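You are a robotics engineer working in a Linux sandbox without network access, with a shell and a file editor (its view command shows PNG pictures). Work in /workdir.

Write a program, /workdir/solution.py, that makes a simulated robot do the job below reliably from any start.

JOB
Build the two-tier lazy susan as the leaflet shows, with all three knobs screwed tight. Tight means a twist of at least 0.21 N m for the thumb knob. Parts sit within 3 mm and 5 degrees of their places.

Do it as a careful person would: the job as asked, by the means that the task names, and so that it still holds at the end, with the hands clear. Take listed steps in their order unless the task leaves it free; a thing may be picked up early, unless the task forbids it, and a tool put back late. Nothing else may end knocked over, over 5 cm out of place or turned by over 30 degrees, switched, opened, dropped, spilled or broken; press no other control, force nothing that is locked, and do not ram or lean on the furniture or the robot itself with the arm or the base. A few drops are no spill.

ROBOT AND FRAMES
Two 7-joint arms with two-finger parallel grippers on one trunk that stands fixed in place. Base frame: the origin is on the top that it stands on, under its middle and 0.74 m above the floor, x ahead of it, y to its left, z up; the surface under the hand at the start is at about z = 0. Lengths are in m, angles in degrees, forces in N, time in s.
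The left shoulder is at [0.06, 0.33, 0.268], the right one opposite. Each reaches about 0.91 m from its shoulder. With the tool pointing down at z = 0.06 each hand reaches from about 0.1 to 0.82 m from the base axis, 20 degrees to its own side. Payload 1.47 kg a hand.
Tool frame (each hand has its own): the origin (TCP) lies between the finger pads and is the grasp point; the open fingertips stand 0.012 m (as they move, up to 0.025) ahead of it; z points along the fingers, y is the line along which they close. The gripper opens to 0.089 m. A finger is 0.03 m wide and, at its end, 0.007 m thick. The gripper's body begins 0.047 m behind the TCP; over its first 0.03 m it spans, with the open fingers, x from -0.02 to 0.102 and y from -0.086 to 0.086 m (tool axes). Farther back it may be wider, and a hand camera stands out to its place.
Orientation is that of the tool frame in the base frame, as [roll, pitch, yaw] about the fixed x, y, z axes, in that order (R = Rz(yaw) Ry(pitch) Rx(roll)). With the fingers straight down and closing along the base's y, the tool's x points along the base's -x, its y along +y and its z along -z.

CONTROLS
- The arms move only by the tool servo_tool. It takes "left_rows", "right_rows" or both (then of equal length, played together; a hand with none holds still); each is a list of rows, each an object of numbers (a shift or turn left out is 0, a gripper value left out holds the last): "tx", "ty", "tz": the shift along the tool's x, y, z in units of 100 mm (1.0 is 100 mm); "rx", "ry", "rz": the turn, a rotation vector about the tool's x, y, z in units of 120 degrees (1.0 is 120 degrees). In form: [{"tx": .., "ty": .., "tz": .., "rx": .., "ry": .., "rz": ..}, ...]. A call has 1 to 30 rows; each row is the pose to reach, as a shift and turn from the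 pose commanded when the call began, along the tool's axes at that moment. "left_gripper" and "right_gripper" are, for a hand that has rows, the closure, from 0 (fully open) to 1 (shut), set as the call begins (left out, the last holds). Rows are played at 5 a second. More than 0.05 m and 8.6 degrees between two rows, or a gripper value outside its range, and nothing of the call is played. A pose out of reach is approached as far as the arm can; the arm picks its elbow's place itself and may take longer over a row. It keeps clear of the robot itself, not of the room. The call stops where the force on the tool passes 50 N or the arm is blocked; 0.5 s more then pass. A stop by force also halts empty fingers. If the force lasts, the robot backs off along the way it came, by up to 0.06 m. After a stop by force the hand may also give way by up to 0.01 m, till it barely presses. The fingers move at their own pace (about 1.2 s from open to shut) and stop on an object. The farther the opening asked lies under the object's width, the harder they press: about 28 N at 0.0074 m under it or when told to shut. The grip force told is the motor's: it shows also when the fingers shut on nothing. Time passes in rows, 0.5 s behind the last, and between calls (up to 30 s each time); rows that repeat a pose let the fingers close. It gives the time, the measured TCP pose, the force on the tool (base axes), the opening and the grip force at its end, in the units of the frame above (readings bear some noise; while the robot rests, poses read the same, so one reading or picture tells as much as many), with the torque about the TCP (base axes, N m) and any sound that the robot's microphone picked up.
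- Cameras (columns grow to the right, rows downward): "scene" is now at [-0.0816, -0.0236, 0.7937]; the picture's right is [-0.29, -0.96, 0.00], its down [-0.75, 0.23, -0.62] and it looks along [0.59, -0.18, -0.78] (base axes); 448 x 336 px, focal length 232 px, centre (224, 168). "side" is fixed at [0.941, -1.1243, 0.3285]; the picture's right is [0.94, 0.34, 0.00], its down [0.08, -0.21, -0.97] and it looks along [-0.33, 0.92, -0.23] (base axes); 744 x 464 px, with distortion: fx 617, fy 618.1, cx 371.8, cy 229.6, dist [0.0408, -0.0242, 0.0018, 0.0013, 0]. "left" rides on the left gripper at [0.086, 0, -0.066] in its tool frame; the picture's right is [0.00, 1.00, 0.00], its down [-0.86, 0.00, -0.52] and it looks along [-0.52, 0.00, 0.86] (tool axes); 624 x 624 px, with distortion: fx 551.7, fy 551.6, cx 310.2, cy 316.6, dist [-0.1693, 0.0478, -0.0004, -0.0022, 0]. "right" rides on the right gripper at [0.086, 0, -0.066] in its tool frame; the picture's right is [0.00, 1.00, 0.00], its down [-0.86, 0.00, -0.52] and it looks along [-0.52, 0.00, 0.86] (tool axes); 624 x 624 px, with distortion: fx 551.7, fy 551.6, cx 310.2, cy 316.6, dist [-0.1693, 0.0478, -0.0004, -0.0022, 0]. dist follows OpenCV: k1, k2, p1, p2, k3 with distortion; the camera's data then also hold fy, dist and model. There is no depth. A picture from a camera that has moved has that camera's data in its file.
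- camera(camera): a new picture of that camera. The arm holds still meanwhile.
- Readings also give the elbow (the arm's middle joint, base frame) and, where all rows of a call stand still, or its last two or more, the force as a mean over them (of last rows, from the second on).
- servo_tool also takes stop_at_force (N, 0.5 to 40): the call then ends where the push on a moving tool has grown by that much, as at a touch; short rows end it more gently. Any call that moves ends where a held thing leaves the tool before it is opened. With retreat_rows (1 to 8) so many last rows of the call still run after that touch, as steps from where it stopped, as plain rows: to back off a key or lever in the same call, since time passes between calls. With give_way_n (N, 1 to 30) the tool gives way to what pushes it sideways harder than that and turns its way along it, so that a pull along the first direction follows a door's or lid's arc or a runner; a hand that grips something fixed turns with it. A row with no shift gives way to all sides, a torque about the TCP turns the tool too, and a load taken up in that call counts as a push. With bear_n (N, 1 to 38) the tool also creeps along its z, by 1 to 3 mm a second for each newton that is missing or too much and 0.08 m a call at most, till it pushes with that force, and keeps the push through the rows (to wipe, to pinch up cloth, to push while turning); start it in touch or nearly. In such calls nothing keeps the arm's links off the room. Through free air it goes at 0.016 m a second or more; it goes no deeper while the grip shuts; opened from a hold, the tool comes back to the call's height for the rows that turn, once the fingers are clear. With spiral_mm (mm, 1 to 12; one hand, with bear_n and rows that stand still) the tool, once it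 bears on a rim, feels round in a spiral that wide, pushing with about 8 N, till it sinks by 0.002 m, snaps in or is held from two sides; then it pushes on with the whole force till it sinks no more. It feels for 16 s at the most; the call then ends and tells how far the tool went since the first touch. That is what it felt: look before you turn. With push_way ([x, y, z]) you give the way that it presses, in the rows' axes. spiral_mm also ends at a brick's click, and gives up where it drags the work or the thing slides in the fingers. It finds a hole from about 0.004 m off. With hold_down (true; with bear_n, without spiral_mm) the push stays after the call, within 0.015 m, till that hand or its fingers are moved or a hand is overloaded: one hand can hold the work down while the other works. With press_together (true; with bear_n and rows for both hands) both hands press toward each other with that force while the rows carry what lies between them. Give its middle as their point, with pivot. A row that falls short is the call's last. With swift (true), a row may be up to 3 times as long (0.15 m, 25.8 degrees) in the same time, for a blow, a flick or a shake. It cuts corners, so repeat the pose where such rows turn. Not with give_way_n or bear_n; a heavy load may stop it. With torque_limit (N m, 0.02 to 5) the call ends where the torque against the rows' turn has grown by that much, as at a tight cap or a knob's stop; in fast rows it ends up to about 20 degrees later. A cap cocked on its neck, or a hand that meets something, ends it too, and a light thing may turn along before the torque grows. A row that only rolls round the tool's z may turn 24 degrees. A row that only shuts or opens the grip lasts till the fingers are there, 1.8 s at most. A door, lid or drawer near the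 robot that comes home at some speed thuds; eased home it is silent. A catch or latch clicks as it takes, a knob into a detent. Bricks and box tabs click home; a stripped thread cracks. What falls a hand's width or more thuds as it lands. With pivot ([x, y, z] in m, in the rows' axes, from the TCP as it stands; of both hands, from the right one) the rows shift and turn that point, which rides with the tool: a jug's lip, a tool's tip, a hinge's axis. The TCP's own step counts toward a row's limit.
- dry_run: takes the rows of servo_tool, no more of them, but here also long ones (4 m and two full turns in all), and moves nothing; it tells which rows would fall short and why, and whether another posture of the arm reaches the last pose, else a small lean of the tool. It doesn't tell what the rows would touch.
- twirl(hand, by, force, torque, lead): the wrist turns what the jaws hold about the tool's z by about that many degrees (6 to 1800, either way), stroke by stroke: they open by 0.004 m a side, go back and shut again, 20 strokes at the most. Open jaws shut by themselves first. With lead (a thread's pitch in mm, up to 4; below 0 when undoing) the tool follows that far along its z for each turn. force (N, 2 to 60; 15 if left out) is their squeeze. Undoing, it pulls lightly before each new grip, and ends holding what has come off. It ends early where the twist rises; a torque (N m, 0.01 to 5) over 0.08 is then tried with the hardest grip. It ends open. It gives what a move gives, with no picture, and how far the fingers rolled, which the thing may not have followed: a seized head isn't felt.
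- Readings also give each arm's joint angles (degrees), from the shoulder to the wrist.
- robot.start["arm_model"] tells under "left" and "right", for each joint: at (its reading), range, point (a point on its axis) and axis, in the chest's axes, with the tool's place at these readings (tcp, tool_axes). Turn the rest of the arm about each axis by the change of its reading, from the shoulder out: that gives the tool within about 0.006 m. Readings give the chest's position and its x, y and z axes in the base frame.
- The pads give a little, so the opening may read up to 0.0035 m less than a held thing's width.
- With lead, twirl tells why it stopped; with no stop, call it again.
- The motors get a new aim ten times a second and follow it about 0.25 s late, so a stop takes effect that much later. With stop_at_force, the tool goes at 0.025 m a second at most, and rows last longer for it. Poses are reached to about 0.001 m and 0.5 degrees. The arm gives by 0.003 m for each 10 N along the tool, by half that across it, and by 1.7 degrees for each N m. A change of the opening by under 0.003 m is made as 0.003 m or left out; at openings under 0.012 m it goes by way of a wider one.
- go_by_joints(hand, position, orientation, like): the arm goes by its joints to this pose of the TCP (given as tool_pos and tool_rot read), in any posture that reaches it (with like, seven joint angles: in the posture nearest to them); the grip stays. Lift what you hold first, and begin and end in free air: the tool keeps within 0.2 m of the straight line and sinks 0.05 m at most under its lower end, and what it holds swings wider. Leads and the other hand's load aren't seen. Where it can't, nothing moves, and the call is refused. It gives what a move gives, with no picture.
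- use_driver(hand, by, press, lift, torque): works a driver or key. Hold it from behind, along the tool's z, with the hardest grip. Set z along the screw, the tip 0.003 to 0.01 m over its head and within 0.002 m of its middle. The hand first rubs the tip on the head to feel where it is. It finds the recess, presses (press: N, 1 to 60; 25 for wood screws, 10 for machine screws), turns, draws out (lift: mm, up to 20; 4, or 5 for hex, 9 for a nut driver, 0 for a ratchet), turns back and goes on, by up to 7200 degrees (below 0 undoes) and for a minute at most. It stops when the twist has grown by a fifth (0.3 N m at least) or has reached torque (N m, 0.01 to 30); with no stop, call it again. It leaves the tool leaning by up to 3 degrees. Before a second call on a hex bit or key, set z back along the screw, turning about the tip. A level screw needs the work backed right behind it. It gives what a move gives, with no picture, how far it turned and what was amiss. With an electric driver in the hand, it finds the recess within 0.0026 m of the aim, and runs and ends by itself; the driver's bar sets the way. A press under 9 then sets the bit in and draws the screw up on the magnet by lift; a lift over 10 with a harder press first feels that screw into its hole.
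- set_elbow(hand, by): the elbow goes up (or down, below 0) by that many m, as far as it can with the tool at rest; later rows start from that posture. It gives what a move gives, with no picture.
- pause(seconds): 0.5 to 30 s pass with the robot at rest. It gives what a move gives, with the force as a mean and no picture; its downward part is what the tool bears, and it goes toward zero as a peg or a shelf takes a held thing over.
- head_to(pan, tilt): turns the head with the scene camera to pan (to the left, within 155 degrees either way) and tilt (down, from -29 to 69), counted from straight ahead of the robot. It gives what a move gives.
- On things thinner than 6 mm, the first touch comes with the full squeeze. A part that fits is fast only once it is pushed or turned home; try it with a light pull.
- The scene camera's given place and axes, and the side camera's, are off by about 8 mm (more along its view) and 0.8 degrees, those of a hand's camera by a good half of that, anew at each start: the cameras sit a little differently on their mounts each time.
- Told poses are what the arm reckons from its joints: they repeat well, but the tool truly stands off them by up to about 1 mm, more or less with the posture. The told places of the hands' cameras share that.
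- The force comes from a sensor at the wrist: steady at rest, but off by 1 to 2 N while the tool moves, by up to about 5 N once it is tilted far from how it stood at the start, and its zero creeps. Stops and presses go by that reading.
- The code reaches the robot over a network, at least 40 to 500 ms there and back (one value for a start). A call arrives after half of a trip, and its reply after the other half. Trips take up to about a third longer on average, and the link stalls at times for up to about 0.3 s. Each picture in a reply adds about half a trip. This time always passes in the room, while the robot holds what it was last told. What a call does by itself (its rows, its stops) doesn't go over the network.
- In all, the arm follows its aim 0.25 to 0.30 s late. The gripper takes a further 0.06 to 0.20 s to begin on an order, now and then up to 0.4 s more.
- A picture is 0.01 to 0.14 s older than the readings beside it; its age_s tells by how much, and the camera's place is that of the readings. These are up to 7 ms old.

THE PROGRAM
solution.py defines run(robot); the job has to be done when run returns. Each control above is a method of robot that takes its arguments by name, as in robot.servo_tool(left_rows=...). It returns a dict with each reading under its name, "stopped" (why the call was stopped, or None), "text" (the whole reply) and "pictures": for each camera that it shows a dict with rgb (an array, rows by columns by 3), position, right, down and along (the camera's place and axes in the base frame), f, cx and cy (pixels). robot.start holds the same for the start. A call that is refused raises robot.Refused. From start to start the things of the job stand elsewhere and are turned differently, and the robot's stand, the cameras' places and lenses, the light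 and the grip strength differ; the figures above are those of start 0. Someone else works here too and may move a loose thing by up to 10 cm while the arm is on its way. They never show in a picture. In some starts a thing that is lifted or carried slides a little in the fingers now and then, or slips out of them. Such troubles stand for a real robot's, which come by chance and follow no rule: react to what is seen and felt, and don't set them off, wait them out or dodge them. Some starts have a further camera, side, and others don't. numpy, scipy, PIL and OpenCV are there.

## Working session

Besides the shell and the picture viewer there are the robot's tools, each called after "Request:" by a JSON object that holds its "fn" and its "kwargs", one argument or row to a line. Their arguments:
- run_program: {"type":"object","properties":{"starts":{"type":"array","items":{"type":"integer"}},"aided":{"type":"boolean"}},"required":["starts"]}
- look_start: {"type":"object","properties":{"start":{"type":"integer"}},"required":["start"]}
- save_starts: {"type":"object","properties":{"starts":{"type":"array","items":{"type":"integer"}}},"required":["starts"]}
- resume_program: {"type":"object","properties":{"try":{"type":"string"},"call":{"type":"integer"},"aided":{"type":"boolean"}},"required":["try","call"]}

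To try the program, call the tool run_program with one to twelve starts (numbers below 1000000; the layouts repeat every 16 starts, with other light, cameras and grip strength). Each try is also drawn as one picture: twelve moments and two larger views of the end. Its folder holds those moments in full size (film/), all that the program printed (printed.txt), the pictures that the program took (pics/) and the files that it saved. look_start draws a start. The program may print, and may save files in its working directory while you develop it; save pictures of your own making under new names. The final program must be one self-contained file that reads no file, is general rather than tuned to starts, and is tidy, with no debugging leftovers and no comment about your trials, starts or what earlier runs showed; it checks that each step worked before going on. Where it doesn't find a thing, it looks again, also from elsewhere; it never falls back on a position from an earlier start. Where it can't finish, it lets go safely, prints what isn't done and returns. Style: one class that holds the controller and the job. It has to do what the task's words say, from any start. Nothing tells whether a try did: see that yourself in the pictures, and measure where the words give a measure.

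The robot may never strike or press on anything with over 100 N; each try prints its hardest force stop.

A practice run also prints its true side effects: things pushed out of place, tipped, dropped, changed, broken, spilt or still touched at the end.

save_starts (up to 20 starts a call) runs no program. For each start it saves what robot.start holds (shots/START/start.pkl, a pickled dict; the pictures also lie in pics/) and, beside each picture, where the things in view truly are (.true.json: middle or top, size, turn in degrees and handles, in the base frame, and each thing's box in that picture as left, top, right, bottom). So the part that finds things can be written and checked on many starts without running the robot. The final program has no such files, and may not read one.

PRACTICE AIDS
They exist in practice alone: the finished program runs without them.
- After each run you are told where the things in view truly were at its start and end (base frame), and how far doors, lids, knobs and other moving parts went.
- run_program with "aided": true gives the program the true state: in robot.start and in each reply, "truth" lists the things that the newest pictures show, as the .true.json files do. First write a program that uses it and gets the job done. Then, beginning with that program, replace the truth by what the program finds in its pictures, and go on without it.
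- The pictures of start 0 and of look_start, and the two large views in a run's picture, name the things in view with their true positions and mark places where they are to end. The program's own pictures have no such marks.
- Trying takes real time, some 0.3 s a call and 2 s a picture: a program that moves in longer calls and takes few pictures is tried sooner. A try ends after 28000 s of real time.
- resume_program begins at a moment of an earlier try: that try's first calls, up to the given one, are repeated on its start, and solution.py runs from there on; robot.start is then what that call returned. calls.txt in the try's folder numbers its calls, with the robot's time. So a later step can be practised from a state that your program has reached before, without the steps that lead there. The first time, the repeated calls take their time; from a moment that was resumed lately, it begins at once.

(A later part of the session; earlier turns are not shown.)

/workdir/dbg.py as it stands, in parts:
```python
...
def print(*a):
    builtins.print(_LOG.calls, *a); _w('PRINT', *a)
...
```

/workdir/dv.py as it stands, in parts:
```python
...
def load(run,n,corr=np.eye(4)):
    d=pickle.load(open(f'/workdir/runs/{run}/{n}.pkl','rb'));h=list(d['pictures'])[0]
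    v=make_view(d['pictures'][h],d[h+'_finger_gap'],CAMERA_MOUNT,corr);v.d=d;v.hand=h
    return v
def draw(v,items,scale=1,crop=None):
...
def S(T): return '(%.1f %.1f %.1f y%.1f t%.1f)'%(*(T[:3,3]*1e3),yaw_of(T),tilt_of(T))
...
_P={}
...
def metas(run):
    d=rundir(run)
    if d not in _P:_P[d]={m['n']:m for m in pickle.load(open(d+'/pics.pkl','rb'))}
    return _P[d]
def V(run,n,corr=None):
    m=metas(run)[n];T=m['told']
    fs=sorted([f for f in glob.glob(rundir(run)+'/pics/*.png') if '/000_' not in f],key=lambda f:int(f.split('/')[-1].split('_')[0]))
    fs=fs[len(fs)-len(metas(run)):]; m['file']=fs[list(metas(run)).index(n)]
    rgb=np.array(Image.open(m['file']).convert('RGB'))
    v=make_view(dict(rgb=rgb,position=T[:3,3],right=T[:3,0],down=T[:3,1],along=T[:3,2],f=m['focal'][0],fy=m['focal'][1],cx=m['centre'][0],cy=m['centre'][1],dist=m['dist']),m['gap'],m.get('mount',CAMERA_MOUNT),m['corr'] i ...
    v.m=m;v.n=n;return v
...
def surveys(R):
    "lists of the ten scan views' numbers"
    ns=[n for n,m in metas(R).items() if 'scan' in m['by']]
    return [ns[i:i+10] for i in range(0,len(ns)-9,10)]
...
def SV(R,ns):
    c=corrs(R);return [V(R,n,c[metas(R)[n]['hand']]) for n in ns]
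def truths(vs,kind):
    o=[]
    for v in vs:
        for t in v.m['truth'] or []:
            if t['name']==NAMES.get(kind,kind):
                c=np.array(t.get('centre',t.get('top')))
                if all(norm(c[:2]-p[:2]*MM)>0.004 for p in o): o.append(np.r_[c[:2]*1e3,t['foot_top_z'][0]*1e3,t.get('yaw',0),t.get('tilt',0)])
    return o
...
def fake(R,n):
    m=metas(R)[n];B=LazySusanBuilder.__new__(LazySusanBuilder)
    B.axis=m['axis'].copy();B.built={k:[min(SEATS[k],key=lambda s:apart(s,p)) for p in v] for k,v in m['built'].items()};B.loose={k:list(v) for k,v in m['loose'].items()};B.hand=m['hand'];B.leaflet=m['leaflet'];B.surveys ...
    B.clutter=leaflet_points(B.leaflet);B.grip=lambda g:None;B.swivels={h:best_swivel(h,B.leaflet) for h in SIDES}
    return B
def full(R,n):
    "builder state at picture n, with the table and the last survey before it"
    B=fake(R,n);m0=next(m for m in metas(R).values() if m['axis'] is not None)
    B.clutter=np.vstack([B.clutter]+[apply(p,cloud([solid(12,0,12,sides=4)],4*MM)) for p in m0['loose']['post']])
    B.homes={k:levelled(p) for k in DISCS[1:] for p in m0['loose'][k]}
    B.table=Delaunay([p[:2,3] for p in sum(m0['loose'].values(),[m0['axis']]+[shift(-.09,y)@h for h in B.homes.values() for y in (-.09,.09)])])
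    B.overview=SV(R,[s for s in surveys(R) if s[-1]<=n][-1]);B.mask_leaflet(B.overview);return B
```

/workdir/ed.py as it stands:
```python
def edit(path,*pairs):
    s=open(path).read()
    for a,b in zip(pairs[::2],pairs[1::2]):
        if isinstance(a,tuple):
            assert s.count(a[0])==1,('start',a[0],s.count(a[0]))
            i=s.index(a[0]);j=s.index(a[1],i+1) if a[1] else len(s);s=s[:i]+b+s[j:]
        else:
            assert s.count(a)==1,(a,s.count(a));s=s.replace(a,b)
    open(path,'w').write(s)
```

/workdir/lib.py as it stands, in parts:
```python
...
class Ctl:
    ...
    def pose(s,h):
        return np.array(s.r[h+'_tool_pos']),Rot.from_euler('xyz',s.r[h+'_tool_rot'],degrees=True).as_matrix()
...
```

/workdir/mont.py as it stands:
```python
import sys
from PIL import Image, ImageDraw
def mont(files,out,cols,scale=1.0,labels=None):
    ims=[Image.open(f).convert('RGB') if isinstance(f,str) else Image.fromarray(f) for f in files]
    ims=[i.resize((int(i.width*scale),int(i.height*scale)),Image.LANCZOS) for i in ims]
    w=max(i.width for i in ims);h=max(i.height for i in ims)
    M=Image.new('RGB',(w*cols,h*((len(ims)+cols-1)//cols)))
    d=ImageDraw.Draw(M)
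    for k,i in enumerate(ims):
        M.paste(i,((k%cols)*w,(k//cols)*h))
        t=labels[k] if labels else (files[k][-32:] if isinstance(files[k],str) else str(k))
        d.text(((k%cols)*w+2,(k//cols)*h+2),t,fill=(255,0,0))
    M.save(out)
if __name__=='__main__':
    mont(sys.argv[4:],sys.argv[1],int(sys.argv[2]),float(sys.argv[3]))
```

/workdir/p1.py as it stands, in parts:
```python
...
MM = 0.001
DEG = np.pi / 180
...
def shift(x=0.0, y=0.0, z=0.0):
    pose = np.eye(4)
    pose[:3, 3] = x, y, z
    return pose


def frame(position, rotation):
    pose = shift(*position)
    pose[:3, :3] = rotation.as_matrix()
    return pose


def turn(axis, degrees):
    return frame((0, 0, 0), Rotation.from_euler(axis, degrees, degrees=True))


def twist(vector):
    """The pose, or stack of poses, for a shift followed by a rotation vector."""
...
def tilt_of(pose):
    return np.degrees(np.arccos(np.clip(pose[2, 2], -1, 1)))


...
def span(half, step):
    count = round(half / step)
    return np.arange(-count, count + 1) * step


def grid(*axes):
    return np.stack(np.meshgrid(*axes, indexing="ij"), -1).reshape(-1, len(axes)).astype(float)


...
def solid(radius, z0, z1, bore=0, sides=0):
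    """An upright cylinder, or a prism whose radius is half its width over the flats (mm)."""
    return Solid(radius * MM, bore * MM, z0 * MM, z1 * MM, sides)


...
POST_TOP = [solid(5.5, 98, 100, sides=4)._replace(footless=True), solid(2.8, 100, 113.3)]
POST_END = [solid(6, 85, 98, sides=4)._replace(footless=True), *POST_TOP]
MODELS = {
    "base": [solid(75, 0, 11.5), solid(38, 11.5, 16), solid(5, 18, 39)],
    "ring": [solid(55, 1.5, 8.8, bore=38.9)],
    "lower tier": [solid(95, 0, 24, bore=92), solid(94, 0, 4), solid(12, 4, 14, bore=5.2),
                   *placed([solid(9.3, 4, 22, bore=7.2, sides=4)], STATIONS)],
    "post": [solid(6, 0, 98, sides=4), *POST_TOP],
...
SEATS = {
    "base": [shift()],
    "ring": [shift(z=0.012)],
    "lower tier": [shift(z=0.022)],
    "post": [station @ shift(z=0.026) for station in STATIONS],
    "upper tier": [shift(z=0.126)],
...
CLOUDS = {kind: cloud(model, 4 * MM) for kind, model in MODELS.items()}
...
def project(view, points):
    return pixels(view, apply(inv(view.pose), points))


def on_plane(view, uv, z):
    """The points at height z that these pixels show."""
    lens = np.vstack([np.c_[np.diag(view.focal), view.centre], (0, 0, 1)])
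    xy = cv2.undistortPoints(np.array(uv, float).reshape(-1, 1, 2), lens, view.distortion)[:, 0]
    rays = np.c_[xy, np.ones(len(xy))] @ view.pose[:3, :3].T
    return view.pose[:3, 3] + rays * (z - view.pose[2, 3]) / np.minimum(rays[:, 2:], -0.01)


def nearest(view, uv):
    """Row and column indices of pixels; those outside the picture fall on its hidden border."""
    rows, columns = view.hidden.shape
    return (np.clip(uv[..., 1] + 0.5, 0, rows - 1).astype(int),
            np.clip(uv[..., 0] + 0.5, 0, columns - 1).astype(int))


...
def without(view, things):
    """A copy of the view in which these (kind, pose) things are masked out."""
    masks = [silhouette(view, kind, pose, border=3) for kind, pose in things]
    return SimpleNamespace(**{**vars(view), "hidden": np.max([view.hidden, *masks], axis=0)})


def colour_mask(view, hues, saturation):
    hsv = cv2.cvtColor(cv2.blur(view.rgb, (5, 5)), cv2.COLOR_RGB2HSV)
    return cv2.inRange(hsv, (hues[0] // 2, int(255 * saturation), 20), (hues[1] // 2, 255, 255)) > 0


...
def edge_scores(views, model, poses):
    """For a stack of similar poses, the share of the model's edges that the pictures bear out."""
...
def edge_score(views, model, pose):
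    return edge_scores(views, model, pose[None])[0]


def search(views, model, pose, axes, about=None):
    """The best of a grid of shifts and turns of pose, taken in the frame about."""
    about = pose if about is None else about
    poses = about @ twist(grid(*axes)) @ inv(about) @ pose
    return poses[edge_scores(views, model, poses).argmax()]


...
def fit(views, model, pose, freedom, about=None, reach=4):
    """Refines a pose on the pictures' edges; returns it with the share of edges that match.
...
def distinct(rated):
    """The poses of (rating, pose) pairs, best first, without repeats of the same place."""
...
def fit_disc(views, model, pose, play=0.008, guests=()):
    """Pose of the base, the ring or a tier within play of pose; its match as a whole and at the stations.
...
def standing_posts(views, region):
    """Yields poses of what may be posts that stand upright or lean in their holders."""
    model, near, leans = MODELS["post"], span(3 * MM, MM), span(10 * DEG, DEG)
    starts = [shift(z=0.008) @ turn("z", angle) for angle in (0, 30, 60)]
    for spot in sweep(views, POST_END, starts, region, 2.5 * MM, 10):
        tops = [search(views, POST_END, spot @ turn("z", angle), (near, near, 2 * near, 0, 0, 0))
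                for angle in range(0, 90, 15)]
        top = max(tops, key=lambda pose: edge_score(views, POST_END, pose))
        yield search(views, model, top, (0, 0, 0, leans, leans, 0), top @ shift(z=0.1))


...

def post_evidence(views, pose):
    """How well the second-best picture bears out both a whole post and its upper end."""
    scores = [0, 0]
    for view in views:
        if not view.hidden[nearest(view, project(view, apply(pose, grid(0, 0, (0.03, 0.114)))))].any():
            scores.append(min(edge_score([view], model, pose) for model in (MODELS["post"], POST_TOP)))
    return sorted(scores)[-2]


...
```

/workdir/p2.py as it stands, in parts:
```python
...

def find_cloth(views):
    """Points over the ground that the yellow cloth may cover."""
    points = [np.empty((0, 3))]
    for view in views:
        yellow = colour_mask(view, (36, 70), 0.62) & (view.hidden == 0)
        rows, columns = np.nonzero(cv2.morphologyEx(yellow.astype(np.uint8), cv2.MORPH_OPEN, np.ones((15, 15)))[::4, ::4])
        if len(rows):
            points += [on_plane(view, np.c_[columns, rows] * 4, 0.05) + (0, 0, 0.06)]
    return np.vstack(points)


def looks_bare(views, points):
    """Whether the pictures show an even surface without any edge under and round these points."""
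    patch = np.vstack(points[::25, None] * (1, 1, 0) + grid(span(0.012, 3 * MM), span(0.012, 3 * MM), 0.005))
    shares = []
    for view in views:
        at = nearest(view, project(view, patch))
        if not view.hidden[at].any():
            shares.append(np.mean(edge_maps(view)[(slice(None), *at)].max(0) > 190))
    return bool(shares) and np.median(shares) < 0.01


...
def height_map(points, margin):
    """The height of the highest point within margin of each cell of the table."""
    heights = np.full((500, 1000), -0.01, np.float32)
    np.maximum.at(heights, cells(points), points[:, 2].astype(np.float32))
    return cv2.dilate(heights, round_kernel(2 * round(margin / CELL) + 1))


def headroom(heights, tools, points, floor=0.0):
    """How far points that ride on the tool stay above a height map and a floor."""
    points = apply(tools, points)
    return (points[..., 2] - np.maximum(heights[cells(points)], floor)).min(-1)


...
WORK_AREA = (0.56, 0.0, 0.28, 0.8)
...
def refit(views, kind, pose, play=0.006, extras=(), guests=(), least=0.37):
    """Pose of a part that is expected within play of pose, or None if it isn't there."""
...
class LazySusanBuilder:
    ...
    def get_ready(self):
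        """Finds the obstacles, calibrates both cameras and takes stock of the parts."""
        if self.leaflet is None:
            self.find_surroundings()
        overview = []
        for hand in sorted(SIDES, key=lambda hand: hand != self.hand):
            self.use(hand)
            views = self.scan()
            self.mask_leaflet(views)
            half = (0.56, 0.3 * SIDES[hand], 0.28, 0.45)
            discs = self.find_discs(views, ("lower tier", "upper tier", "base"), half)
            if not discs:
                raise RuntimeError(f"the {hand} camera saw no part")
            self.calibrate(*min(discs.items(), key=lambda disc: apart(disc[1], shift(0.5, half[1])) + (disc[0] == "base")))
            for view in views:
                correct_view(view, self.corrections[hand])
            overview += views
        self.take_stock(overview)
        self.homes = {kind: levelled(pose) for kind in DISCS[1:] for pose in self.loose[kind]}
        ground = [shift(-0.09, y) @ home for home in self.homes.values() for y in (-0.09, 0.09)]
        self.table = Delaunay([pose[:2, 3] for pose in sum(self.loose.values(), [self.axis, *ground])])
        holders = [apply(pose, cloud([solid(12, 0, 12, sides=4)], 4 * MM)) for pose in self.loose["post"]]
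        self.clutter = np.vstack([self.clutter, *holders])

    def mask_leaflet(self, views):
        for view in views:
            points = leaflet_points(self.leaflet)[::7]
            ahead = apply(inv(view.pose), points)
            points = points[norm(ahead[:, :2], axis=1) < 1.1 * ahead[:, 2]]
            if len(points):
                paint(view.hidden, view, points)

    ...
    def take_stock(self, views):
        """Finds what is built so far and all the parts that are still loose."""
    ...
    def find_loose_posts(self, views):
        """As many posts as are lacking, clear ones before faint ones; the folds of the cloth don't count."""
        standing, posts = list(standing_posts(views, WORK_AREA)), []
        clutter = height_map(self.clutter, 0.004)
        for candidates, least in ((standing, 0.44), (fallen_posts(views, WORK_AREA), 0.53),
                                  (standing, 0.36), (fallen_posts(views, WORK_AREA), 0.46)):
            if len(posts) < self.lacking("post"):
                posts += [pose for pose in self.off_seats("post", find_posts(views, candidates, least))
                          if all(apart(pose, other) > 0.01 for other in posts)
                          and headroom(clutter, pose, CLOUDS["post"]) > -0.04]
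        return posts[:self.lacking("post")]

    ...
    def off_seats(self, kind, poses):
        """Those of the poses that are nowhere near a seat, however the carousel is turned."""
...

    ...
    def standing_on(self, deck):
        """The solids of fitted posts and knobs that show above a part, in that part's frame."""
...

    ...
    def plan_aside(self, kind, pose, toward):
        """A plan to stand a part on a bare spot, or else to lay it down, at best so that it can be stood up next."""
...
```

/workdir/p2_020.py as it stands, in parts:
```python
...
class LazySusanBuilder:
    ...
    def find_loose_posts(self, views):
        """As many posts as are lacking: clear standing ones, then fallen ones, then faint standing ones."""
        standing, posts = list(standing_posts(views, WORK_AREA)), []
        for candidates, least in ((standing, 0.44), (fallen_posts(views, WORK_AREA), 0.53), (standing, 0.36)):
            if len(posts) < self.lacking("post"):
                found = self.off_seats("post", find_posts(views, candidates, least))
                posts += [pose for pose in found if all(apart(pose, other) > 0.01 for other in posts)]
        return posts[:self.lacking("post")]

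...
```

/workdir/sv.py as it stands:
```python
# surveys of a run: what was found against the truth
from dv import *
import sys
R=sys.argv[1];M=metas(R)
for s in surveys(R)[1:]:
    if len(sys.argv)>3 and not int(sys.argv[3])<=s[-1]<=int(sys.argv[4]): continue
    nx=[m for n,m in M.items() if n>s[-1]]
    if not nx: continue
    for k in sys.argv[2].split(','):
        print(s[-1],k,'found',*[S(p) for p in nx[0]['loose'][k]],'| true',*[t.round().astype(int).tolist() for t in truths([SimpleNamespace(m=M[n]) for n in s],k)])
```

```bash
cd /workdir && cat > newfp.py <<'E'
def post_heads(view, region):
    """What looks like the upper end of a level post in one picture: (rating, pose), along straight edges."""
    slides = twist(grid(0.006, span(9 * MM, 1.5 * MM), np.r_[-10:44:2] * MM, 0, 0, 0))
    rated = []
    for colour in (0, 2):
        lines = cv2.createLineSegmentDetector().detect(view.rgb[..., colour].copy())[0]
        for ends, way in product([] if lines is None else lines.reshape(-1, 2, 2), (1, -1)):
            a, b = on_plane(view, ends[::way], 0.035)
            if 0.035 < norm(b - a) < 0.13 and np.all(np.abs(a[:2] - region[:2]) < region[2:]):
                heads = shift(*b) @ turn("yz", (90, np.arctan2(b[1] - a[1], b[0] - a[0]) / DEG)) @ slides
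                scores = np.min([edge_scores([view], model, heads @ inv(POST_HEAD)) for model in (MODELS["post"], POST_TOP)], 0)
                rated.append((scores.max(), heads[scores.argmax()]))
    kept = distinct(rated)
    return [pair for pair in rated if any(pair[1] is head for head in kept)]


def fallen_posts(views, region):
    """Yields poses of what may be posts that lie or lean; the other pictures tell each one's depth and slope."""
    model = MODELS["post"]
    heads = [(rating, head, view) for view in views for rating, head in post_heads(view, region)]
    for _, head, view in sorted(heads, key=lambda found: -found[0])[:24]:
        sight = (view.pose - head)[:3, 3]
        across = np.cross(sight, head[:3, 2])
        axes = np.c_[np.cross(across, sight), across, sight]
        about = frame(head[:3, 3], Rotation.from_matrix(axes / norm(axes, axis=0)))
        steps = (span(MM, MM), 0, np.r_[-30:80:3] * MM, 0, span(12 * DEG, 3 * DEG), 0)
        poses = [search(views, model, about @ turn("y", slope) @ inv(about) @ head @ turn("z", roll) @ inv(POST_HEAD), steps, about)
                 for slope, roll in product((-54, -27, 0, 27, 54), (0, 30, 60))]
        yield max(poses, key=lambda pose: edge_score(views, model, pose) + edge_score(views, POST_TOP, pose))
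E
cat > t55.py <<'E'
import dv,sys,p1
from dv import *
old=fallen_posts
POST_HEAD=shift(z=.1)
exec(open('newfp.py').read())
F=pickle.load(open('fallen.pkl','rb'))
pick={('012_start4',222),('016_start11',160),('018_start29',583),('018_start38',182),('018_start38',252),('019_start61',199),('020_start64',242),('020_start65',330),('020_start65',421),('020_start65',512),('020_start67',481),('020_start70',219),('020_start70',319),('021_start69',172),('021_start72',293),('021_start72',408),('021_start74',284),('021_start75',243),('021_start76',329),('021_start76',452),('022_start77',229)}
F=[f for f in F if (f[0],f[1][-1]) in pick or f[0]=='022_start84'][int(sys.argv[1])::2]
for R,ns in F:
    vs=SV(R,ns);B=fake(R,ns[-1]);B.mask_leaflet(vs)
    T=[t for t in truths(vs,'post') if t[4]>12][0];s='%s %d T%s'%(R,ns[-1],T.round().astype(int).tolist())
    for f in ([old,fallen_posts] if len(sys.argv)>2 else [fallen_posts]):
        t=time.time();r=[]
        for i,c in enumerate(f(vs,WORK_AREA)):
            p,q=fit(vs,MODELS['post'],c,(2,2,3,1.5,1.5,8),c@shift(z=.06),reach=3)
            if B.off_seats('post',[p]) and tilt_of(p)>12: r.append((min(q,1.2*post_evidence(vs,p)),norm((p@shift(z=.057))[:2,3]*1e3-T[:2]),tilt_of(p)-T[4],i))
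        good=[x for x in r if x[1]<6 and abs(x[2])<6];bad=[x for x in r if x not in good]
        s+=' | %.0fs good %s bad %s'%(time.time()-t,'%.2f d%.0f t%.0f #%d'%max(good)+' n%d'%len(good) if good else None,'%.2f d%.0f t%.0f #%d'%max(bad) if bad else None)
    print(s,flush=True);dv._P.clear()
E
export OMP_NUM_THREADS=1 OPENBLAS_NUM_THREADS=1; (python3 t55.py 0 b > o55a.txt 2>&1 &  python3 t55.py 1 b > o55b.txt 2>&1 & sleep 560); cat o55a.txt o55b.txt
```

```text
012_start4 222 T[607, -272, 9, -145, 90] | 12s good 0.65 d2 t-4 #17 n3 bad 0.41 d692 t20 #19 | 12s good 0.68 d1 t-3 #4 n4 bad 0.44 d33 t-6 #17
018_start29 583 T[570, 119, 9, 144, 30] | 12s good None bad 0.42 d431 t52 #1 | 12s good None bad 0.47 d431 t77 #9
018_start38 252 T[522, -36, 0, 71, 90] | 12s good 0.67 d1 t0 #0 n1 bad 0.43 d650 t12 #35 | 11s good 0.67 d0 t0 #0 n4 bad 0.49 d209 t47 #21
020_start64 242 T[632, -279, 0, -117, 90] | 12s good 0.69 d1 t-0 #14 n3 bad 0.41 d656 t28 #23 | 13s good 0.67 d1 t2 #0 n3 bad 0.47 d665 t14 #14
020_start65 421 T[483, 237, 26, 51, 90] | 13s good 0.67 d2 t-0 #0 n2 bad 0.44 d14 t0 #3 | 14s good 0.66 d2 t-0 #4 n3 bad 0.44 d14 t0 #22
020_start67 481 T[558, -67, 26, -179, 74] | 13s good 0.60 d1 t-0 #0 n1 bad 0.41 d598 t8 #16 | 13s good 0.61 d1 t-1 #0 n2 bad 0.46 d597 t30 #5
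020_start70 319 T[621, 50, 26, -101, 90] | 14s good 0.60 d0 t4 #0 n2 bad 0.43 d605 t-8 #22 | 14s good 0.60 d1 t3 #0 n2 bad 0.55 d2 t15 #2
021_start72 293 T[493, -103, 6, -66, 113] | 15s good 0.33 d2 t5 #5 n1 bad 0.48 d5 t-23 #4 | 14s good 0.70 d1 t-3 #0 n3 bad 0.48 d348 t-11 #23
021_start74 284 T[479, -131, 26, 72, 90] | 14s good 0.63 d1 t-0 #19 n3 bad 0.44 d13 t-0 #18 | 13s good 0.63 d1 t-0 #2 n4 bad 0.44 d556 t36 #3
021_start76 329 T[458, -10, 26, 70, 90] | 14s good 0.64 d2 t4 #0 n1 bad 0.41 d237 t8 #21 | 14s good 0.66 d2 t3 #1 n2 bad 0.40 d118 t-44 #22
022_start77 229 T[660, -113, 0, 89, 90] | 13s good 0.69 d1 t0 #0 n1 bad 0.45 d592 t4 #27 | 13s good 0.68 d1 t0 #1 n3 bad 0.50 d324 t21 #21
022_start84 248 T[531, -153, -1, 82, 42] | 14s good None bad 0.42 d673 t64 #17 | 14s good 0.66 d1 t-0 #2 n1 bad 0.61 d3 t-9 #9
022_start84 358 T[531, -165, 8, 82, 61] | 13s good None bad 0.47 d10 t25 #0 | 14s good None bad 0.47 d9 t26 #15
022_start84 436 T[531, -165, 8, 82, 61] | 14s good None bad 0.48 d699 t37 #13 | 15s good 0.60 d2 t-3 #2 n1 bad 0.57 d8 t-18 #6
016_start11 160 T[591, -340, 9, 108, 90] | 11s good 0.72 d1 t-0 #0 n1 bad 0.45 d14 t0 #1 | 12s good 0.73 d1 t-0 #2 n4 bad 0.46 d14 t0 #8
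018_start38 182 T[522, -36, 0, 71, 90] | 11s good 0.71 d1 t0 #0 n1 bad 0.46 d651 t16 #33 | 11s good 0.70 d1 t0 #1 n3 bad 0.46 d760 t31 #17
019_start61 199 T[596, -114, 0, -148, 90] | 12s good 0.68 d1 t-0 #0 n1 bad 0.46 d246 t28 #2 | 11s good 0.67 d1 t-0 #1 n4 bad 0.46 d640 t15 #5
020_start65 330 T[561, 246, 26, -143, 90] | 12s good 0.69 d1 t-0 #17 n3 bad 0.50 d13 t-4 #16 | 13s good 0.69 d1 t-0 #4 n4 bad 0.50 d13 t-3 #6
020_start65 512 T[556, 267, 26, -110, 90] | 13s good 0.69 d0 t-0 #0 n2 bad 0.41 d13 t0 #1 | 14s good 0.70 d1 t-0 #0 n5 bad 0.46 d22 t41 #19
020_start70 219 T[622, 50, 26, -41, 90] | 12s good 0.48 d1 t4 #0 n1 bad 0.41 d15 t-0 #1 | 12s good 0.56 d0 t3 #1 n2 bad 0.55 d1 t14 #2
021_start69 172 T[575, -168, 0, -36, 84] | 13s good 0.58 d1 t5 #29 n1 bad 0.41 d889 t6 #8 | 13s good 0.64 d1 t0 #2 n3 bad 0.43 d649 t18 #6
021_start72 408 T[482, -180, 9, 68, 90] | 15s good 0.74 d1 t0 #16 n3 bad 0.62 d14 t-0 #17 | 14s good 0.74 d1 t-0 #1 n3 bad 0.62 d14 t-0 #4
021_start75 243 T[535, -122, 26, 108, 90] | 13s good 0.59 d1 t-4 #0 n1 bad 0.56 d14 t-0 #1 | 14s good 0.60 d1 t-3 #1 n3 bad 0.55 d14 t3 #3
021_start76 452 T[501, 3, 26, 130, 90] | 13s good 0.67 d1 t0 #0 n2 bad 0.42 d13 t-3 #1 | 13s good 0.65 d1 t0 #0 n3 bad 0.39 d4 t15 #13
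022_start84 195 T[531, -153, -1, 82, 42] | 13s good None bad 0.45 d694 t48 #12 | 13s good 0.45 d3 t0 #15 n1 bad 0.48 d689 t54 #0
022_start84 314 T[530, -164, 8, 82, 60] | 15s good None bad 0.47 d3 t38 #9 | 15s good None bad 0.61 d4 t-8 #15
022_start84 396 T[531, -165, 8, 82, 61] | 14s good 0.38 d3 t1 #2 n1 bad 0.43 d677 t25 #20 | 13s good 0.39 d2 t-4 #0 n1 bad 0.45 d684 t43 #9
022_start84 467 T[531, -165, 8, 82, 61] | 13s good None bad 0.43 d705 t29 #14 | 14s good 0.56 d2 t-2 #10 n1 bad 0.50 d702 t68 #4
```

```bash
cd /workdir; cat > t56.py <<'E'
import dv,sys
from dv import *
POST_HEAD=shift(z=.1)
exec(open('newfp.py').read())
R='022_start84'
for ns in surveys(R)[1:6]:
    vs=SV(R,ns);B=fake(R,ns[-1]);B.mask_leaflet(vs)
    T=[t for t in truths(vs,'post') if t[4]>12][0];print(ns[-1],T)
    H=sorted([(r,h,v) for v in vs for r,h in post_heads(v,WORK_AREA)],key=lambda x:-x[0])
    print(' '.join('%.2f(%.0f,%.0f y%.0f)%s'%(r,*h[:2,3]*1e3,np.degrees(np.arctan2(h[1,2],h[0,2])),'*' if norm(h[:2,3]-(.535,-.135))<.035 else '') for r,h,v in H[:24]))
vs=SV(R,surveys(R)[1])+SV(R,surveys(R)[4])
ims=[]
for v in vs:
    c=project(v,np.array([[.531,-.16,.04]]))[0]
    if not v.hidden[nearest(v,c[None])][0]: ims.append(cv2.resize(cv2.getRectSubPix(v.rgb,(220,140),tuple(map(float,c))),None,fx=2,fy=2))
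mont(ims,'o.png',4)
E
python3 t56.py
```

```text
195 [ 531. -153.   -1.   82.   42.]
0.55(308,510 y-173) 0.54(460,-39 y100) 0.53(308,485 y-169) 0.52(411,414 y-177) 0.51(330,489 y-163) 0.50(231,617 y-171) 0.49(385,519 y7) 0.49(414,282 y131) 0.48(245,516 y176) 0.48(597,-702 y179) 0.48(688,166 y-87) 0.47(406,512 y17) 0.47(273,579 y-173) 0.47(287,599 y177) 0.47(320,484 y-167) 0.46(513,-104 y105) 0.46(320,506 y-175) 0.46(515,38 y-156) 0.46(227,762 y165) 0.45(670,409 y93) 0.45(371,583 y98) 0.45(327,618 y153) 0.45(476,406 y-176) 0.44(486,17 y55)
248 [ 531. -153.   -1.   82.   42.]
0.49(519,-146 y-45)* 0.49(304,483 y-165) 0.48(532,-111 y88)* 0.48(402,410 y-177) 0.48(405,502 y14) 0.47(408,273 y130) 0.46(538,-161 y-164)* 0.45(316,481 y-166) 0.45(403,510 y15) 0.44(530,-134 y89)* 0.44(314,500 y-167) 0.43(270,595 y-176) 0.43(676,259 y-87) 0.43(648,420 y3) 0.42(298,603 y176) 0.42(281,668 y159) 0.42(273,519 y171) 0.42(290,582 y-174) 0.42(536,-196 y-174) 0.42(531,-120 y88)* 0.41(534,-192 y-174) 0.41(275,572 y-163) 0.41(582,323 y-77) 0.41(368,591 y5)
314 [ 530. -164.    8.   82.   60.]
0.52(518,-186 y5) 0.51(290,586 y-175) 0.51(531,-105 y86)* 0.51(326,488 y-168) 0.50(294,505 y-174) 0.49(404,509 y16) 0.49(298,480 y175) 0.48(297,607 y175) 0.48(372,585 y94) 0.47(290,499 y-169) 0.45(306,474 y170) 0.45(679,233 y-87) 0.45(353,601 y-6) 0.44(488,17 y62) 0.44(329,616 y156) 0.44(529,-137 y84)* 0.44(406,410 y-177) 0.44(520,5 y70) 0.43(313,590 y5) 0.43(524,-143 y-30)* 0.43(322,491 y-163) 0.43(642,-173 y6) 0.43(400,514 y17) 0.43(392,-195 y-174)
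358 [ 531. -165.    8.   82.   61.]
0.57(463,-34 y-145) 0.54(296,512 y-174) 0.53(409,413 y-177) 0.53(401,272 y126) 0.53(330,488 y-163) 0.53(228,762 y166) 0.53(309,485 y-169) 0.52(242,516 y176) 0.51(525,-121 y91)* 0.50(301,598 y176) 0.49(316,506 y-175) 0.49(230,615 y-171) 0.49(290,513 y-177) 0.49(365,514 y6) 0.48(230,592 y-177) 0.48(524,-119 y92)* 0.48(278,581 y-174) 0.47(381,525 y-83) 0.47(667,408 y93) 0.47(331,488 y-171) 0.47(479,405 y-177) 0.46(666,428 y3) 0.46(687,167 y-87) 0.46(244,566 y-164)
396 [ 531. -165.    8.   82.   61.]
0.50(535,-136 y81)* 0.49(537,-149 y-172)* 0.48(303,483 y-168) 0.48(315,481 y-166) 0.48(407,277 y127) 0.48(402,411 y-178) 0.47(404,509 y16) 0.47(327,488 y-164) 0.47(635,-99 y49) 0.46(404,502 y14) 0.45(314,500 y-167) 0.43(375,465 y-12) 0.43(329,600 y-1) 0.43(530,-146 y-32)* 0.43(295,604 y179) 0.43(676,263 y-87) 0.42(292,582 y-174) 0.42(530,-213 y-174) 0.41(330,588 y6) 0.41(500,31 y-153) 0.40(275,572 y-163) 0.40(519,-198 y5) 0.40(343,656 y135) 0.40(265,488 y-167)
```

View /workdir/o.png

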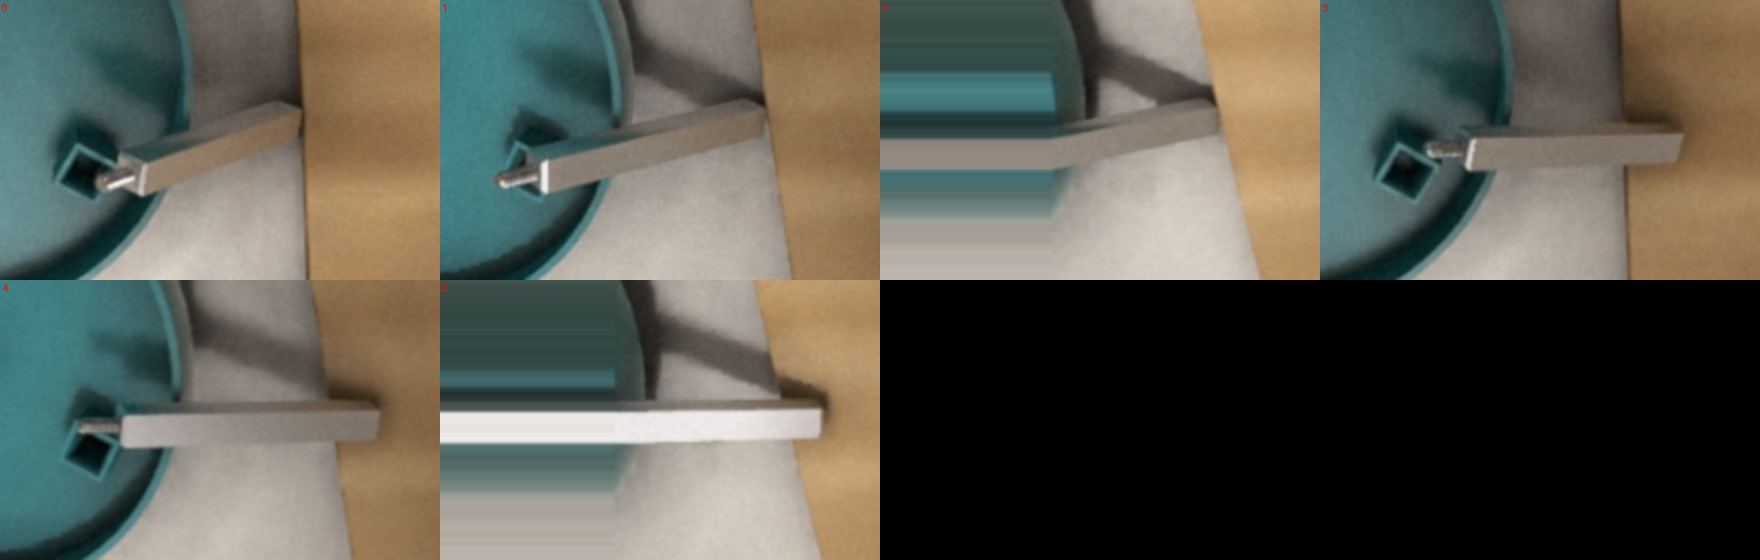

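```bash
cd /workdir && cat > t57.py <<'E'
import dv
from dv import *
rows=[];ims=[]
for d in sorted(glob.glob('runs/01[6-9]*')+glob.glob('runs/02*')):
    R=d[5:];vs=SV(R,surveys(R)[0]);B=fake(R,max(metas(R)));B.mask_leaflet(vs)
    sh=[t for v in vs for t in v.m['truth'] if 'shirt' in t['name']]
    if not sh: continue
    c=np.array(sh[0]['centre']);bs,cs=[],[]
    for v in vs:
        hsv=cv2.cvtColor(cv2.blur(v.rgb,(5,5)),cv2.COLOR_RGB2HSV);s=hsv[...,1]*((hsv[...,0]>=18)&(hsv[...,0]<=35)&(hsv[...,2]>20)&(v.hidden==0))
        s=cv2.morphologyEx(s.astype(np.uint8),cv2.MORPH_OPEN,np.ones((15,15)))[::8,::8]
        r,cc=np.indices(s.shape).reshape(2,-1);P=on_plane(v,np.c_[cc,r]*8,.03);dd=norm(P[:,:2]-c[:2],axis=1)
        bs.append(s.ravel()[(dd>.17)&(P[:,0]<.72)]);cs.append(s.ravel()[(dd<.06)&(v.hidden[::8,::8].ravel()==0)])
    bs,cs=np.concatenate(bs),np.concatenate(cs)
    rows.append((bs.max()/255,np.percentile(cs,15)/255,np.median(cs)/255,R));dv._P.clear()
rows.sort();print(len(rows));[print('%.2f %.2f %.2f %s'%r) for r in rows[-5:]];print();[print('%.2f %.2f %.2f %s'%r) for r in sorted(rows,key=lambda r:r[1])[:5]]
E
python3 t57.py
```

```text
Traceback (most recent call last):
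  File "/workdir/t57.py", line 5, in <module>
    R=d[5:];vs=SV(R,surveys(R)[0]);B=fake(R,max(metas(R)));B.mask_leaflet(vs)
                                     ~~~~^^^^^^^^^^^^^^^^^
  File "/workdir/dv.py", line 76, in fake
    B.axis=m['axis'].copy();B.built={k:[min(SEATS[k],key=lambda s:apart(s,p)) for p in v] for k,v in m['built'].items()};B.loose={k:list(v) for k,v in m['loose'].items()};B.hand=m['hand'];B.leaflet=m['leaflet'];B.surveys=0;B.load=None
           ^^^^^^^^^^^^^^
AttributeError: 'NoneType' object has no attribute 'copy'
```

```bash
cd /workdir && sed -i "s/01\[6-9\]/01[7-9]/" t57.py && python3 t57.py
```

```text
Traceback (most recent call last):
  File "/workdir/t57.py", line 5, in <module>
    R=d[5:];vs=SV(R,surveys(R)[0]);B=fake(R,max(metas(R)));B.mask_leaflet(vs)
                                     ~~~~^^^^^^^^^^^^^^^^^
  File "/workdir/dv.py", line 76, in fake
    B.axis=m['axis'].copy();B.built={k:[min(SEATS[k],key=lambda s:apart(s,p)) for p in v] for k,v in m['built'].items()};B.loose={k:list(v) for k,v in m['loose'].items()};B.hand=m['hand'];B.leaflet=m['leaflet'];B.surveys=0;B.load=None
           ^^^^^^^^^^^^^^
AttributeError: 'NoneType' object has no attribute 'copy'
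```

```bash
cd /workdir && sed -i "s/;B=fake(R,max(metas(R)));B.mask_leaflet(vs)//" t57.py && python3 t57.py
```

```text
Traceback (most recent call last):
  File "/workdir/t57.py", line 15, in <module>
    rows.append((bs.max()/255,np.percentile(cs,15)/255,np.median(cs)/255,R));dv._P.clear()
                              ~~~~~~~~~~~~~^^^^^^^
IndexError: index 0 is out of bounds for axis 0 with size 0
```

```bash
cd /workdir && sed -i "s/bs,cs=np.concatenate(bs),np.concatenate(cs)/bs,cs=np.concatenate(bs),np.concatenate(cs+[[255]])/" t57.py && python3 t57.py 2>&1 | tail -12
```

```text
60
0.47 0.66 0.72 020_start66
0.47 0.63 0.70 019_start61
0.47 0.63 0.70 018_start42
0.49 0.62 0.69 019_start51
0.49 0.63 0.69 017_start16

0.12 0.00 0.70 019_start52
0.16 0.00 0.72 020_start70
0.36 0.00 0.62 018_start17
0.37 0.00 0.71 017_start17
0.39 0.00 0.72 019_start63
```

```bash
cd /workdir && python3 - <<'E'
from ed import edit
edit('p2.py',
('def find_cloth(views):','def looks_bare'),
'''def cloth_mask(view):
    yellow = cv2.morphologyEx(colour_mask(view, (36, 70), 0.57).astype(np.uint8), cv2.MORPH_OPEN, np.ones((15, 15)))
    return cv2.morphologyEx(yellow, cv2.MORPH_CLOSE, np.ones((21, 21)))


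def find_cloth(views):
    """Points over the yellow cloth, taken as a heap that rises steeply from its edge."""
    points = [np.empty((0, 3))]
    for view in views:
        cloth = cloth_mask(view)
        depth = cv2.distanceTransform(cloth | view.hidden, cv2.DIST_L2, 3)
        rows, columns = (4 * index for index in np.nonzero((cloth > view.hidden)[::4, ::4]))
        if len(rows):
            heights = np.minimum(2 * MM * (depth[rows, columns] - 16), 0.1)
            points.append(np.c_[on_plane(view, np.c_[columns, rows], 0.01)[:, :2], heights])
    return np.vstack(points)


''',
'''    def mask_leaflet(self, views):
        for view in views:
''','''    def mask_clutter(self, views):
        for view in views:
            view.hidden |= cloth_mask(view)
''',
'''            self.mask_leaflet(views)
            half''','''            self.mask_clutter(views)
            half''',
'        self.mask_leaflet(views)','        self.mask_clutter(views)',
'''clear ones before faint ones; the folds of the cloth don't count."""''','''clear ones before faint ones."""''',
'        clutter = height_map(self.clutter, 0.004)\n','',
''' for other in posts)
                          and headroom(clutter, pose, CLOUDS["post"]) > -0.04]''',' for other in posts)]')
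E
sed -i 's/mask_leaflet/mask_clutter/g' dv.py t5[0-9].py t4[0-9].py sv.py
cat > t58.py <<'E'
import dv
from dv import *
R='022_start80';M=metas(R);sv=[V(R,n) for n in list(M)[:4]]
C=find_cloth(sv);B=full(R,452);B.clutter=np.vstack([B.clutter,C])
k=B.loose['knob'][0];p=B.plan_aside('knob',k,shift(.5,k[1,3]));print(p and (p.cost,p.hand,S(p.pose@p.grasp),S(p.target)))
B.take_stock(B.overview);print([S(k) for k in B.loose['knob']])
ims=[]
for R in ('022_start80','019_start52','020_start70','018_start17'):
    sv=[V(R,n) for n in list(metas(R))[:4]];C=find_cloth(sv);H=height_map(C,0.004)[50:350,600:900][::-1,::-1]
    v=sv[1];im=v.rgb.copy();cs,_=cv2.findContours(cloth_mask(v),cv2.RETR_LIST,cv2.CHAIN_APPROX_NONE);cv2.drawContours(im,cs,-1,(255,0,0),2)
    ims+=[cv2.resize(im,(300,300)),np.dstack([np.clip(H*2000+30,0,255).astype(np.uint8)]*3)]
mont(ims,'o.png',4)
E
python3 t58.py
```

```text
(np.float64(13.45632442225864), 'left', '(438.5 312.5 35.3 y-85.7 t142.8)', '(510.0 210.0 9.0 y150.0 t0.0)')
['(429.0 288.4 5.8 y89.0 t75.3)']
```

View /workdir/o.png

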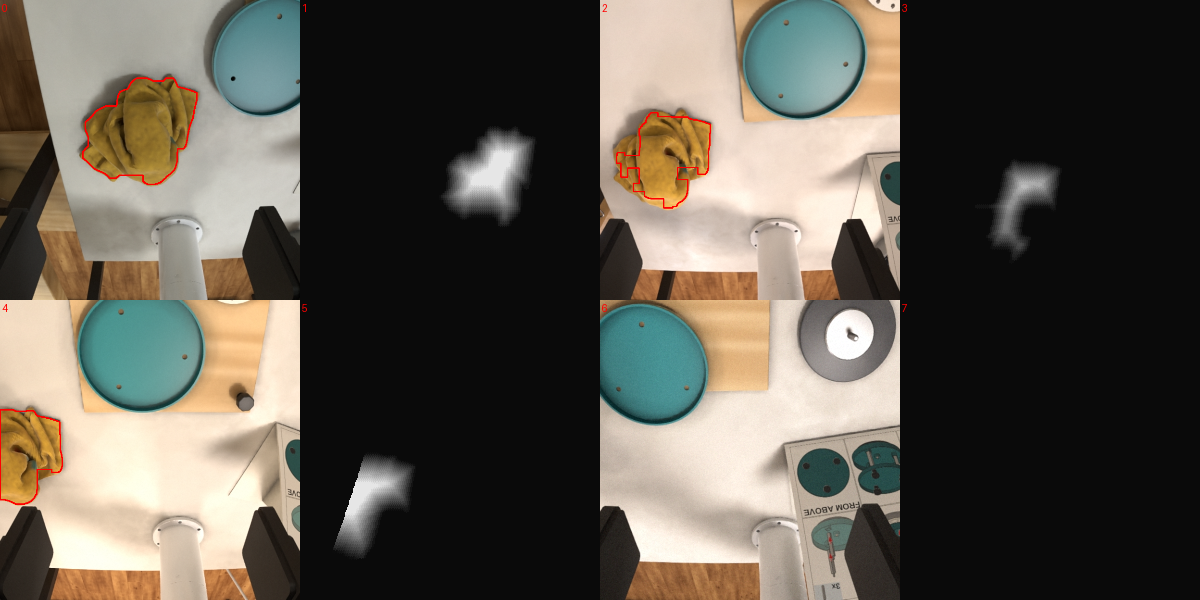

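```bash
cd /workdir && python3 - <<'E'
from ed import edit
edit('p2.py','np.nonzero((cloth > view.hidden)[::4, ::4])','np.nonzero(cloth[::4, ::4])',
'self.clutter = np.vstack([self.clutter, *holders])','self.clutter = np.vstack([self.clutter, find_cloth(overview), *holders])')
edit('p1.py',
'POST_END = [','POST_HEAD = shift(z=0.1)\nPOST_END = [',
'top @ shift(z=0.1))','top @ POST_HEAD)',
('def fallen_posts','def post_evidence'),
'''def post_heads(view, region):
    """Ratings and poses of what looks like the upper end of a level post, along a picture's straight edges."""
    parts = [POST_TOP, [solid(6, 40, 98, sides=4)._replace(footless=True), *POST_TOP]]
    slides = twist(grid(0.006, span(9 * MM, 1.5 * MM), np.r_[-10:44:2] * MM, 0, 0, 0))
    rated = []
    for colour, height in ((0, 0.025), (1, 0.07), (2, 0.04)):
        lines = cv2.createLineSegmentDetector().detect(view.rgb[..., colour].copy())[0]
        for ends, way in product([] if lines is None else lines.reshape(-1, 2, 2), (1, -1)):
            a, b = on_plane(view, ends[::way], height)
            if 0.03 < norm(b - a) < 0.13 and np.all(np.abs(a[:2] - region[:2]) < region[2:]):
                heads = shift(*b) @ turn("yz", (90, np.arctan2(b[1] - a[1], b[0] - a[0]) / DEG)) @ slides
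                scores = np.min([edge_scores([view], part, heads @ inv(POST_HEAD)) for part in parts], 0)
                rated.append((scores.max(), heads[scores.argmax()]))
    return [(rating, head) for kept in distinct(rated) for rating, head in rated if head is kept]


def fallen_posts(views, region):
    """Yields poses of what may be posts that lie or lean; the other pictures tell each one's depth and slope."""
    model = MODELS["post"]
    steps = (span(2 * MM, MM), 0, np.r_[-66:70:3] * MM, 0, span(12 * DEG, 3 * DEG), 0)
    heads = [(rating, head, view) for view in views for rating, head in post_heads(view, region)]
    for _, head, view in sorted(heads, key=lambda found: -found[0])[:24]:
        sight = (view.pose - head)[:3, 3]
        across = np.cross(sight, head[:3, 2])
        axes = np.c_[np.cross(across, sight), across, sight]
        about = frame(head[:3, 3], Rotation.from_matrix(axes / norm(axes, axis=0)))
        starts = [about @ turn("y", slope) @ inv(about) @ head @ turn("z", roll) @ inv(POST_HEAD)
                  for slope, roll in product(span(54, 27), (0, 30, 60))]
        yield max((search(views, model, start, steps, about) for start in starts),
                  key=lambda pose: edge_score(views, model, pose) + edge_score(views, POST_TOP, pose))


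''')
E
sed -i "s/^exec(open('newfp.py').read())//" t55.py; export OMP_NUM_THREADS=1 OPENBLAS_NUM_THREADS=1; python3 t55.py 0 > o55a.txt 2>&1 &  python3 t55.py 1 > o55b.txt 2>&1; wait; cat o55a.txt o55b.txt
```

```text
012_start4 222 T[607, -272, 9, -145, 90] | 24s good 0.68 d1 t-3 #22 n5 bad 0.43 d277 t63 #17
018_start29 583 T[570, 119, 9, 144, 30] | 22s good None bad 0.41 d72 t99 #1
018_start38 252 T[522, -36, 0, 71, 90] | 22s good 0.67 d1 t0 #1 n3 bad 0.45 d135 t59 #9
020_start64 242 T[632, -279, 0, -117, 90] | 23s good 0.68 d1 t-2 #1 n6 bad 0.45 d222 t57 #10
020_start65 421 T[483, 237, 26, 51, 90] | 24s good 0.66 d2 t-0 #9 n4 bad 0.45 d26 t48 #14
020_start67 481 T[558, -67, 26, -179, 74] | 24s good 0.61 d1 t-1 #1 n3 bad 0.41 d11 t58 #16
020_start70 319 T[621, 50, 26, -101, 90] | 25s good 0.63 d2 t3 #0 n4 bad 0.47 d153 t59 #7
021_start72 293 T[493, -103, 6, -66, 113] | 24s good 0.70 d1 t-1 #8 n4 bad 0.53 d517 t22 #20
021_start74 284 T[479, -131, 26, 72, 90] | 23s good 0.65 d1 t0 #4 n4 bad 0.39 d442 t48 #23
021_start76 329 T[458, -10, 26, 70, 90] | 23s good 0.66 d2 t3 #2 n4 bad 0.43 d429 t51 #12
022_start77 229 T[660, -113, 0, 89, 90] | 22s good 0.68 d1 t0 #13 n4 bad 0.47 d418 t62 #14
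022_start84 248 T[531, -153, -1, 82, 42] | 23s good None bad 0.63 d7 t-12 #1
022_start84 358 T[531, -165, 8, 82, 61] | 23s good 0.59 d2 t-2 #7 n2 bad 0.47 d7 t20 #14
022_start84 436 T[531, -165, 8, 82, 61] | 24s good 0.59 d1 t-1 #4 n2 bad 0.59 d4 t-9 #5
016_start11 160 T[591, -340, 9, 108, 90] | 20s good 0.73 d1 t-0 #1 n7 bad 0.46 d14 t-0 #9
018_start38 182 T[522, -36, 0, 71, 90] | 21s good 0.71 d1 t0 #1 n5 bad 0.38 d542 t15 #22
019_start61 199 T[596, -114, 0, -148, 90] | 21s good 0.68 d1 t-0 #2 n4 bad 0.44 d516 t-0 #20
020_start65 330 T[561, 246, 26, -143, 90] | 25s good 0.68 d1 t0 #1 n4 bad 0.50 d13 t-3 #21
020_start65 512 T[556, 267, 26, -110, 90] | 23s good 0.69 d1 t-0 #0 n5 bad 0.49 d130 t62 #11
020_start70 219 T[622, 50, 26, -41, 90] | 21s good 0.59 d0 t6 #3 n4 bad 0.42 d206 t54 #10
021_start69 172 T[575, -168, 0, -36, 84] | 21s good 0.64 d1 t0 #0 n4 bad 0.40 d917 t12 #6
021_start72 408 T[482, -180, 9, 68, 90] | 23s good 0.74 d1 t0 #2 n4 bad 0.62 d14 t-0 #8
021_start75 243 T[535, -122, 26, 108, 90] | 23s good 0.60 d1 t0 #1 n4 bad 0.52 d1 t-6 #0
021_start76 452 T[501, 3, 26, 130, 90] | 23s good 0.67 d1 t0 #2 n6 bad 0.40 d13 t-6 #23
022_start84 195 T[531, -153, -1, 82, 42] | 22s good 0.62 d2 t1 #5 n2 bad 0.42 d179 t17 #14
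022_start84 314 T[530, -164, 8, 82, 60] | 24s good 0.62 d2 t-5 #6 n1 bad 0.49 d17 t18 #4
022_start84 396 T[531, -165, 8, 82, 61] | 22s good 0.53 d1 t-4 #1 n1 bad 0.46 d150 t94 #23
022_start84 467 T[531, -165, 8, 82, 61] | 22s good 0.60 d1 t-2 #8 n3 bad 0.43 d419 t38 #2
```

```bash
cd /workdir && cat > t59.py <<'E'
import dv
from dv import *
R='022_start84'
for n in (200,255,319,363):
    B=full(R,n);B.take_stock(B.overview);print(n,[S(p) for p in B.loose['post']])
    k=max(B.loose['post'],key=tilt_of);p=B.plan_aside('post',k,shift(.5,k[1,3]));print('  ',p and (round(p.cost,1),p.hand,S(p.pose@p.grasp),S(p.target)))
    for ns in {319:[(324,),(324,326),(326,)],363:[(368,),(368,370),(370,)]}.get(n,[]):
        k2=refit([V(R,i) for i in ns],'post',k);print('   refit',ns,k2 is not None and S(k2));k=k if k2 is None else k2
R='022_start77'
for ns in ((331,333),(453,455)):
    vs=[V(R,n) for n in ns];B=fake(R,ns[0]);up=refit(vs,'upper tier',B.axis@SEATS['upper tier'][0],.009,B.standing_on('upper tier'))
    w=[without(v,[('upper tier',up)]) for v in vs];m=MODELS['lower tier']+B.standing_on('lower tier')
    p,q,q2=fit_disc(w,m,B.axis@SEATS['lower tier'][0],.009);print(ns,S(p),q,q2,truths(vs,'lower tier'))
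mont([draw(v,[(m,p)]) for v in w],'o.png',2)
E
python3 t59.py
```

```text
200 ['(643.2 -350.8 11.0 y10.7 t0.0)', '(529.7 -192.8 8.1 y86.2 t42.7)']
   (np.float64(4.7), 'right', '(531.8 -153.7 83.1 y-93.6 t175.3)', '(510.0 -240.0 9.0 y-180.0 t0.0)')
255 ['(586.4 -329.0 10.0 y10.1 t0.0)', '(528.8 -174.9 -10.2 y87.7 t30.1)']
   (np.float64(5.0), 'right', '(531.5 -145.1 85.3 y-92.9 t172.1)', '(510.0 -240.0 9.0 y-180.0 t0.0)')
319 ['(520.1 -207.8 8.5 y94.2 t54.7)']
   (np.float64(6.6), 'right', '(535.7 -142.5 82.9 y-93.5 t162.2)', '(510.0 -240.0 9.0 y-180.0 t0.0)')
   refit (324,) (520.4 -212.8 13.1 y83.0 t56.0)
   refit (324, 326) (521.2 -213.2 15.2 y81.2 t59.9)
   refit (326,) (521.3 -212.0 13.4 y80.0 t59.6)
363 ['(523.2 -214.2 17.8 y83.3 t59.4)']
   (np.float64(6.2), 'right', '(534.8 -156.4 78.5 y-98.9 t158.6)', '(510.0 -240.0 9.0 y-180.0 t0.0)')
   refit (368,) (521.9 -214.5 15.8 y81.4 t59.2)
   refit (368, 370) (521.5 -214.8 14.6 y81.5 t59.9)
   refit (370,) (521.8 -215.0 14.6 y81.9 t59.8)
(331, 333) (479.9 -18.0 13.2 y-111.0 t0.0) 0.0 0.0 [array([493., -19.,  22., -37.,   0.])]
(453, 455) (479.9 -18.0 13.2 y-111.0 t0.0) 0.0 0.0 [array([493., -19.,  22., -37.,   0.])]
```

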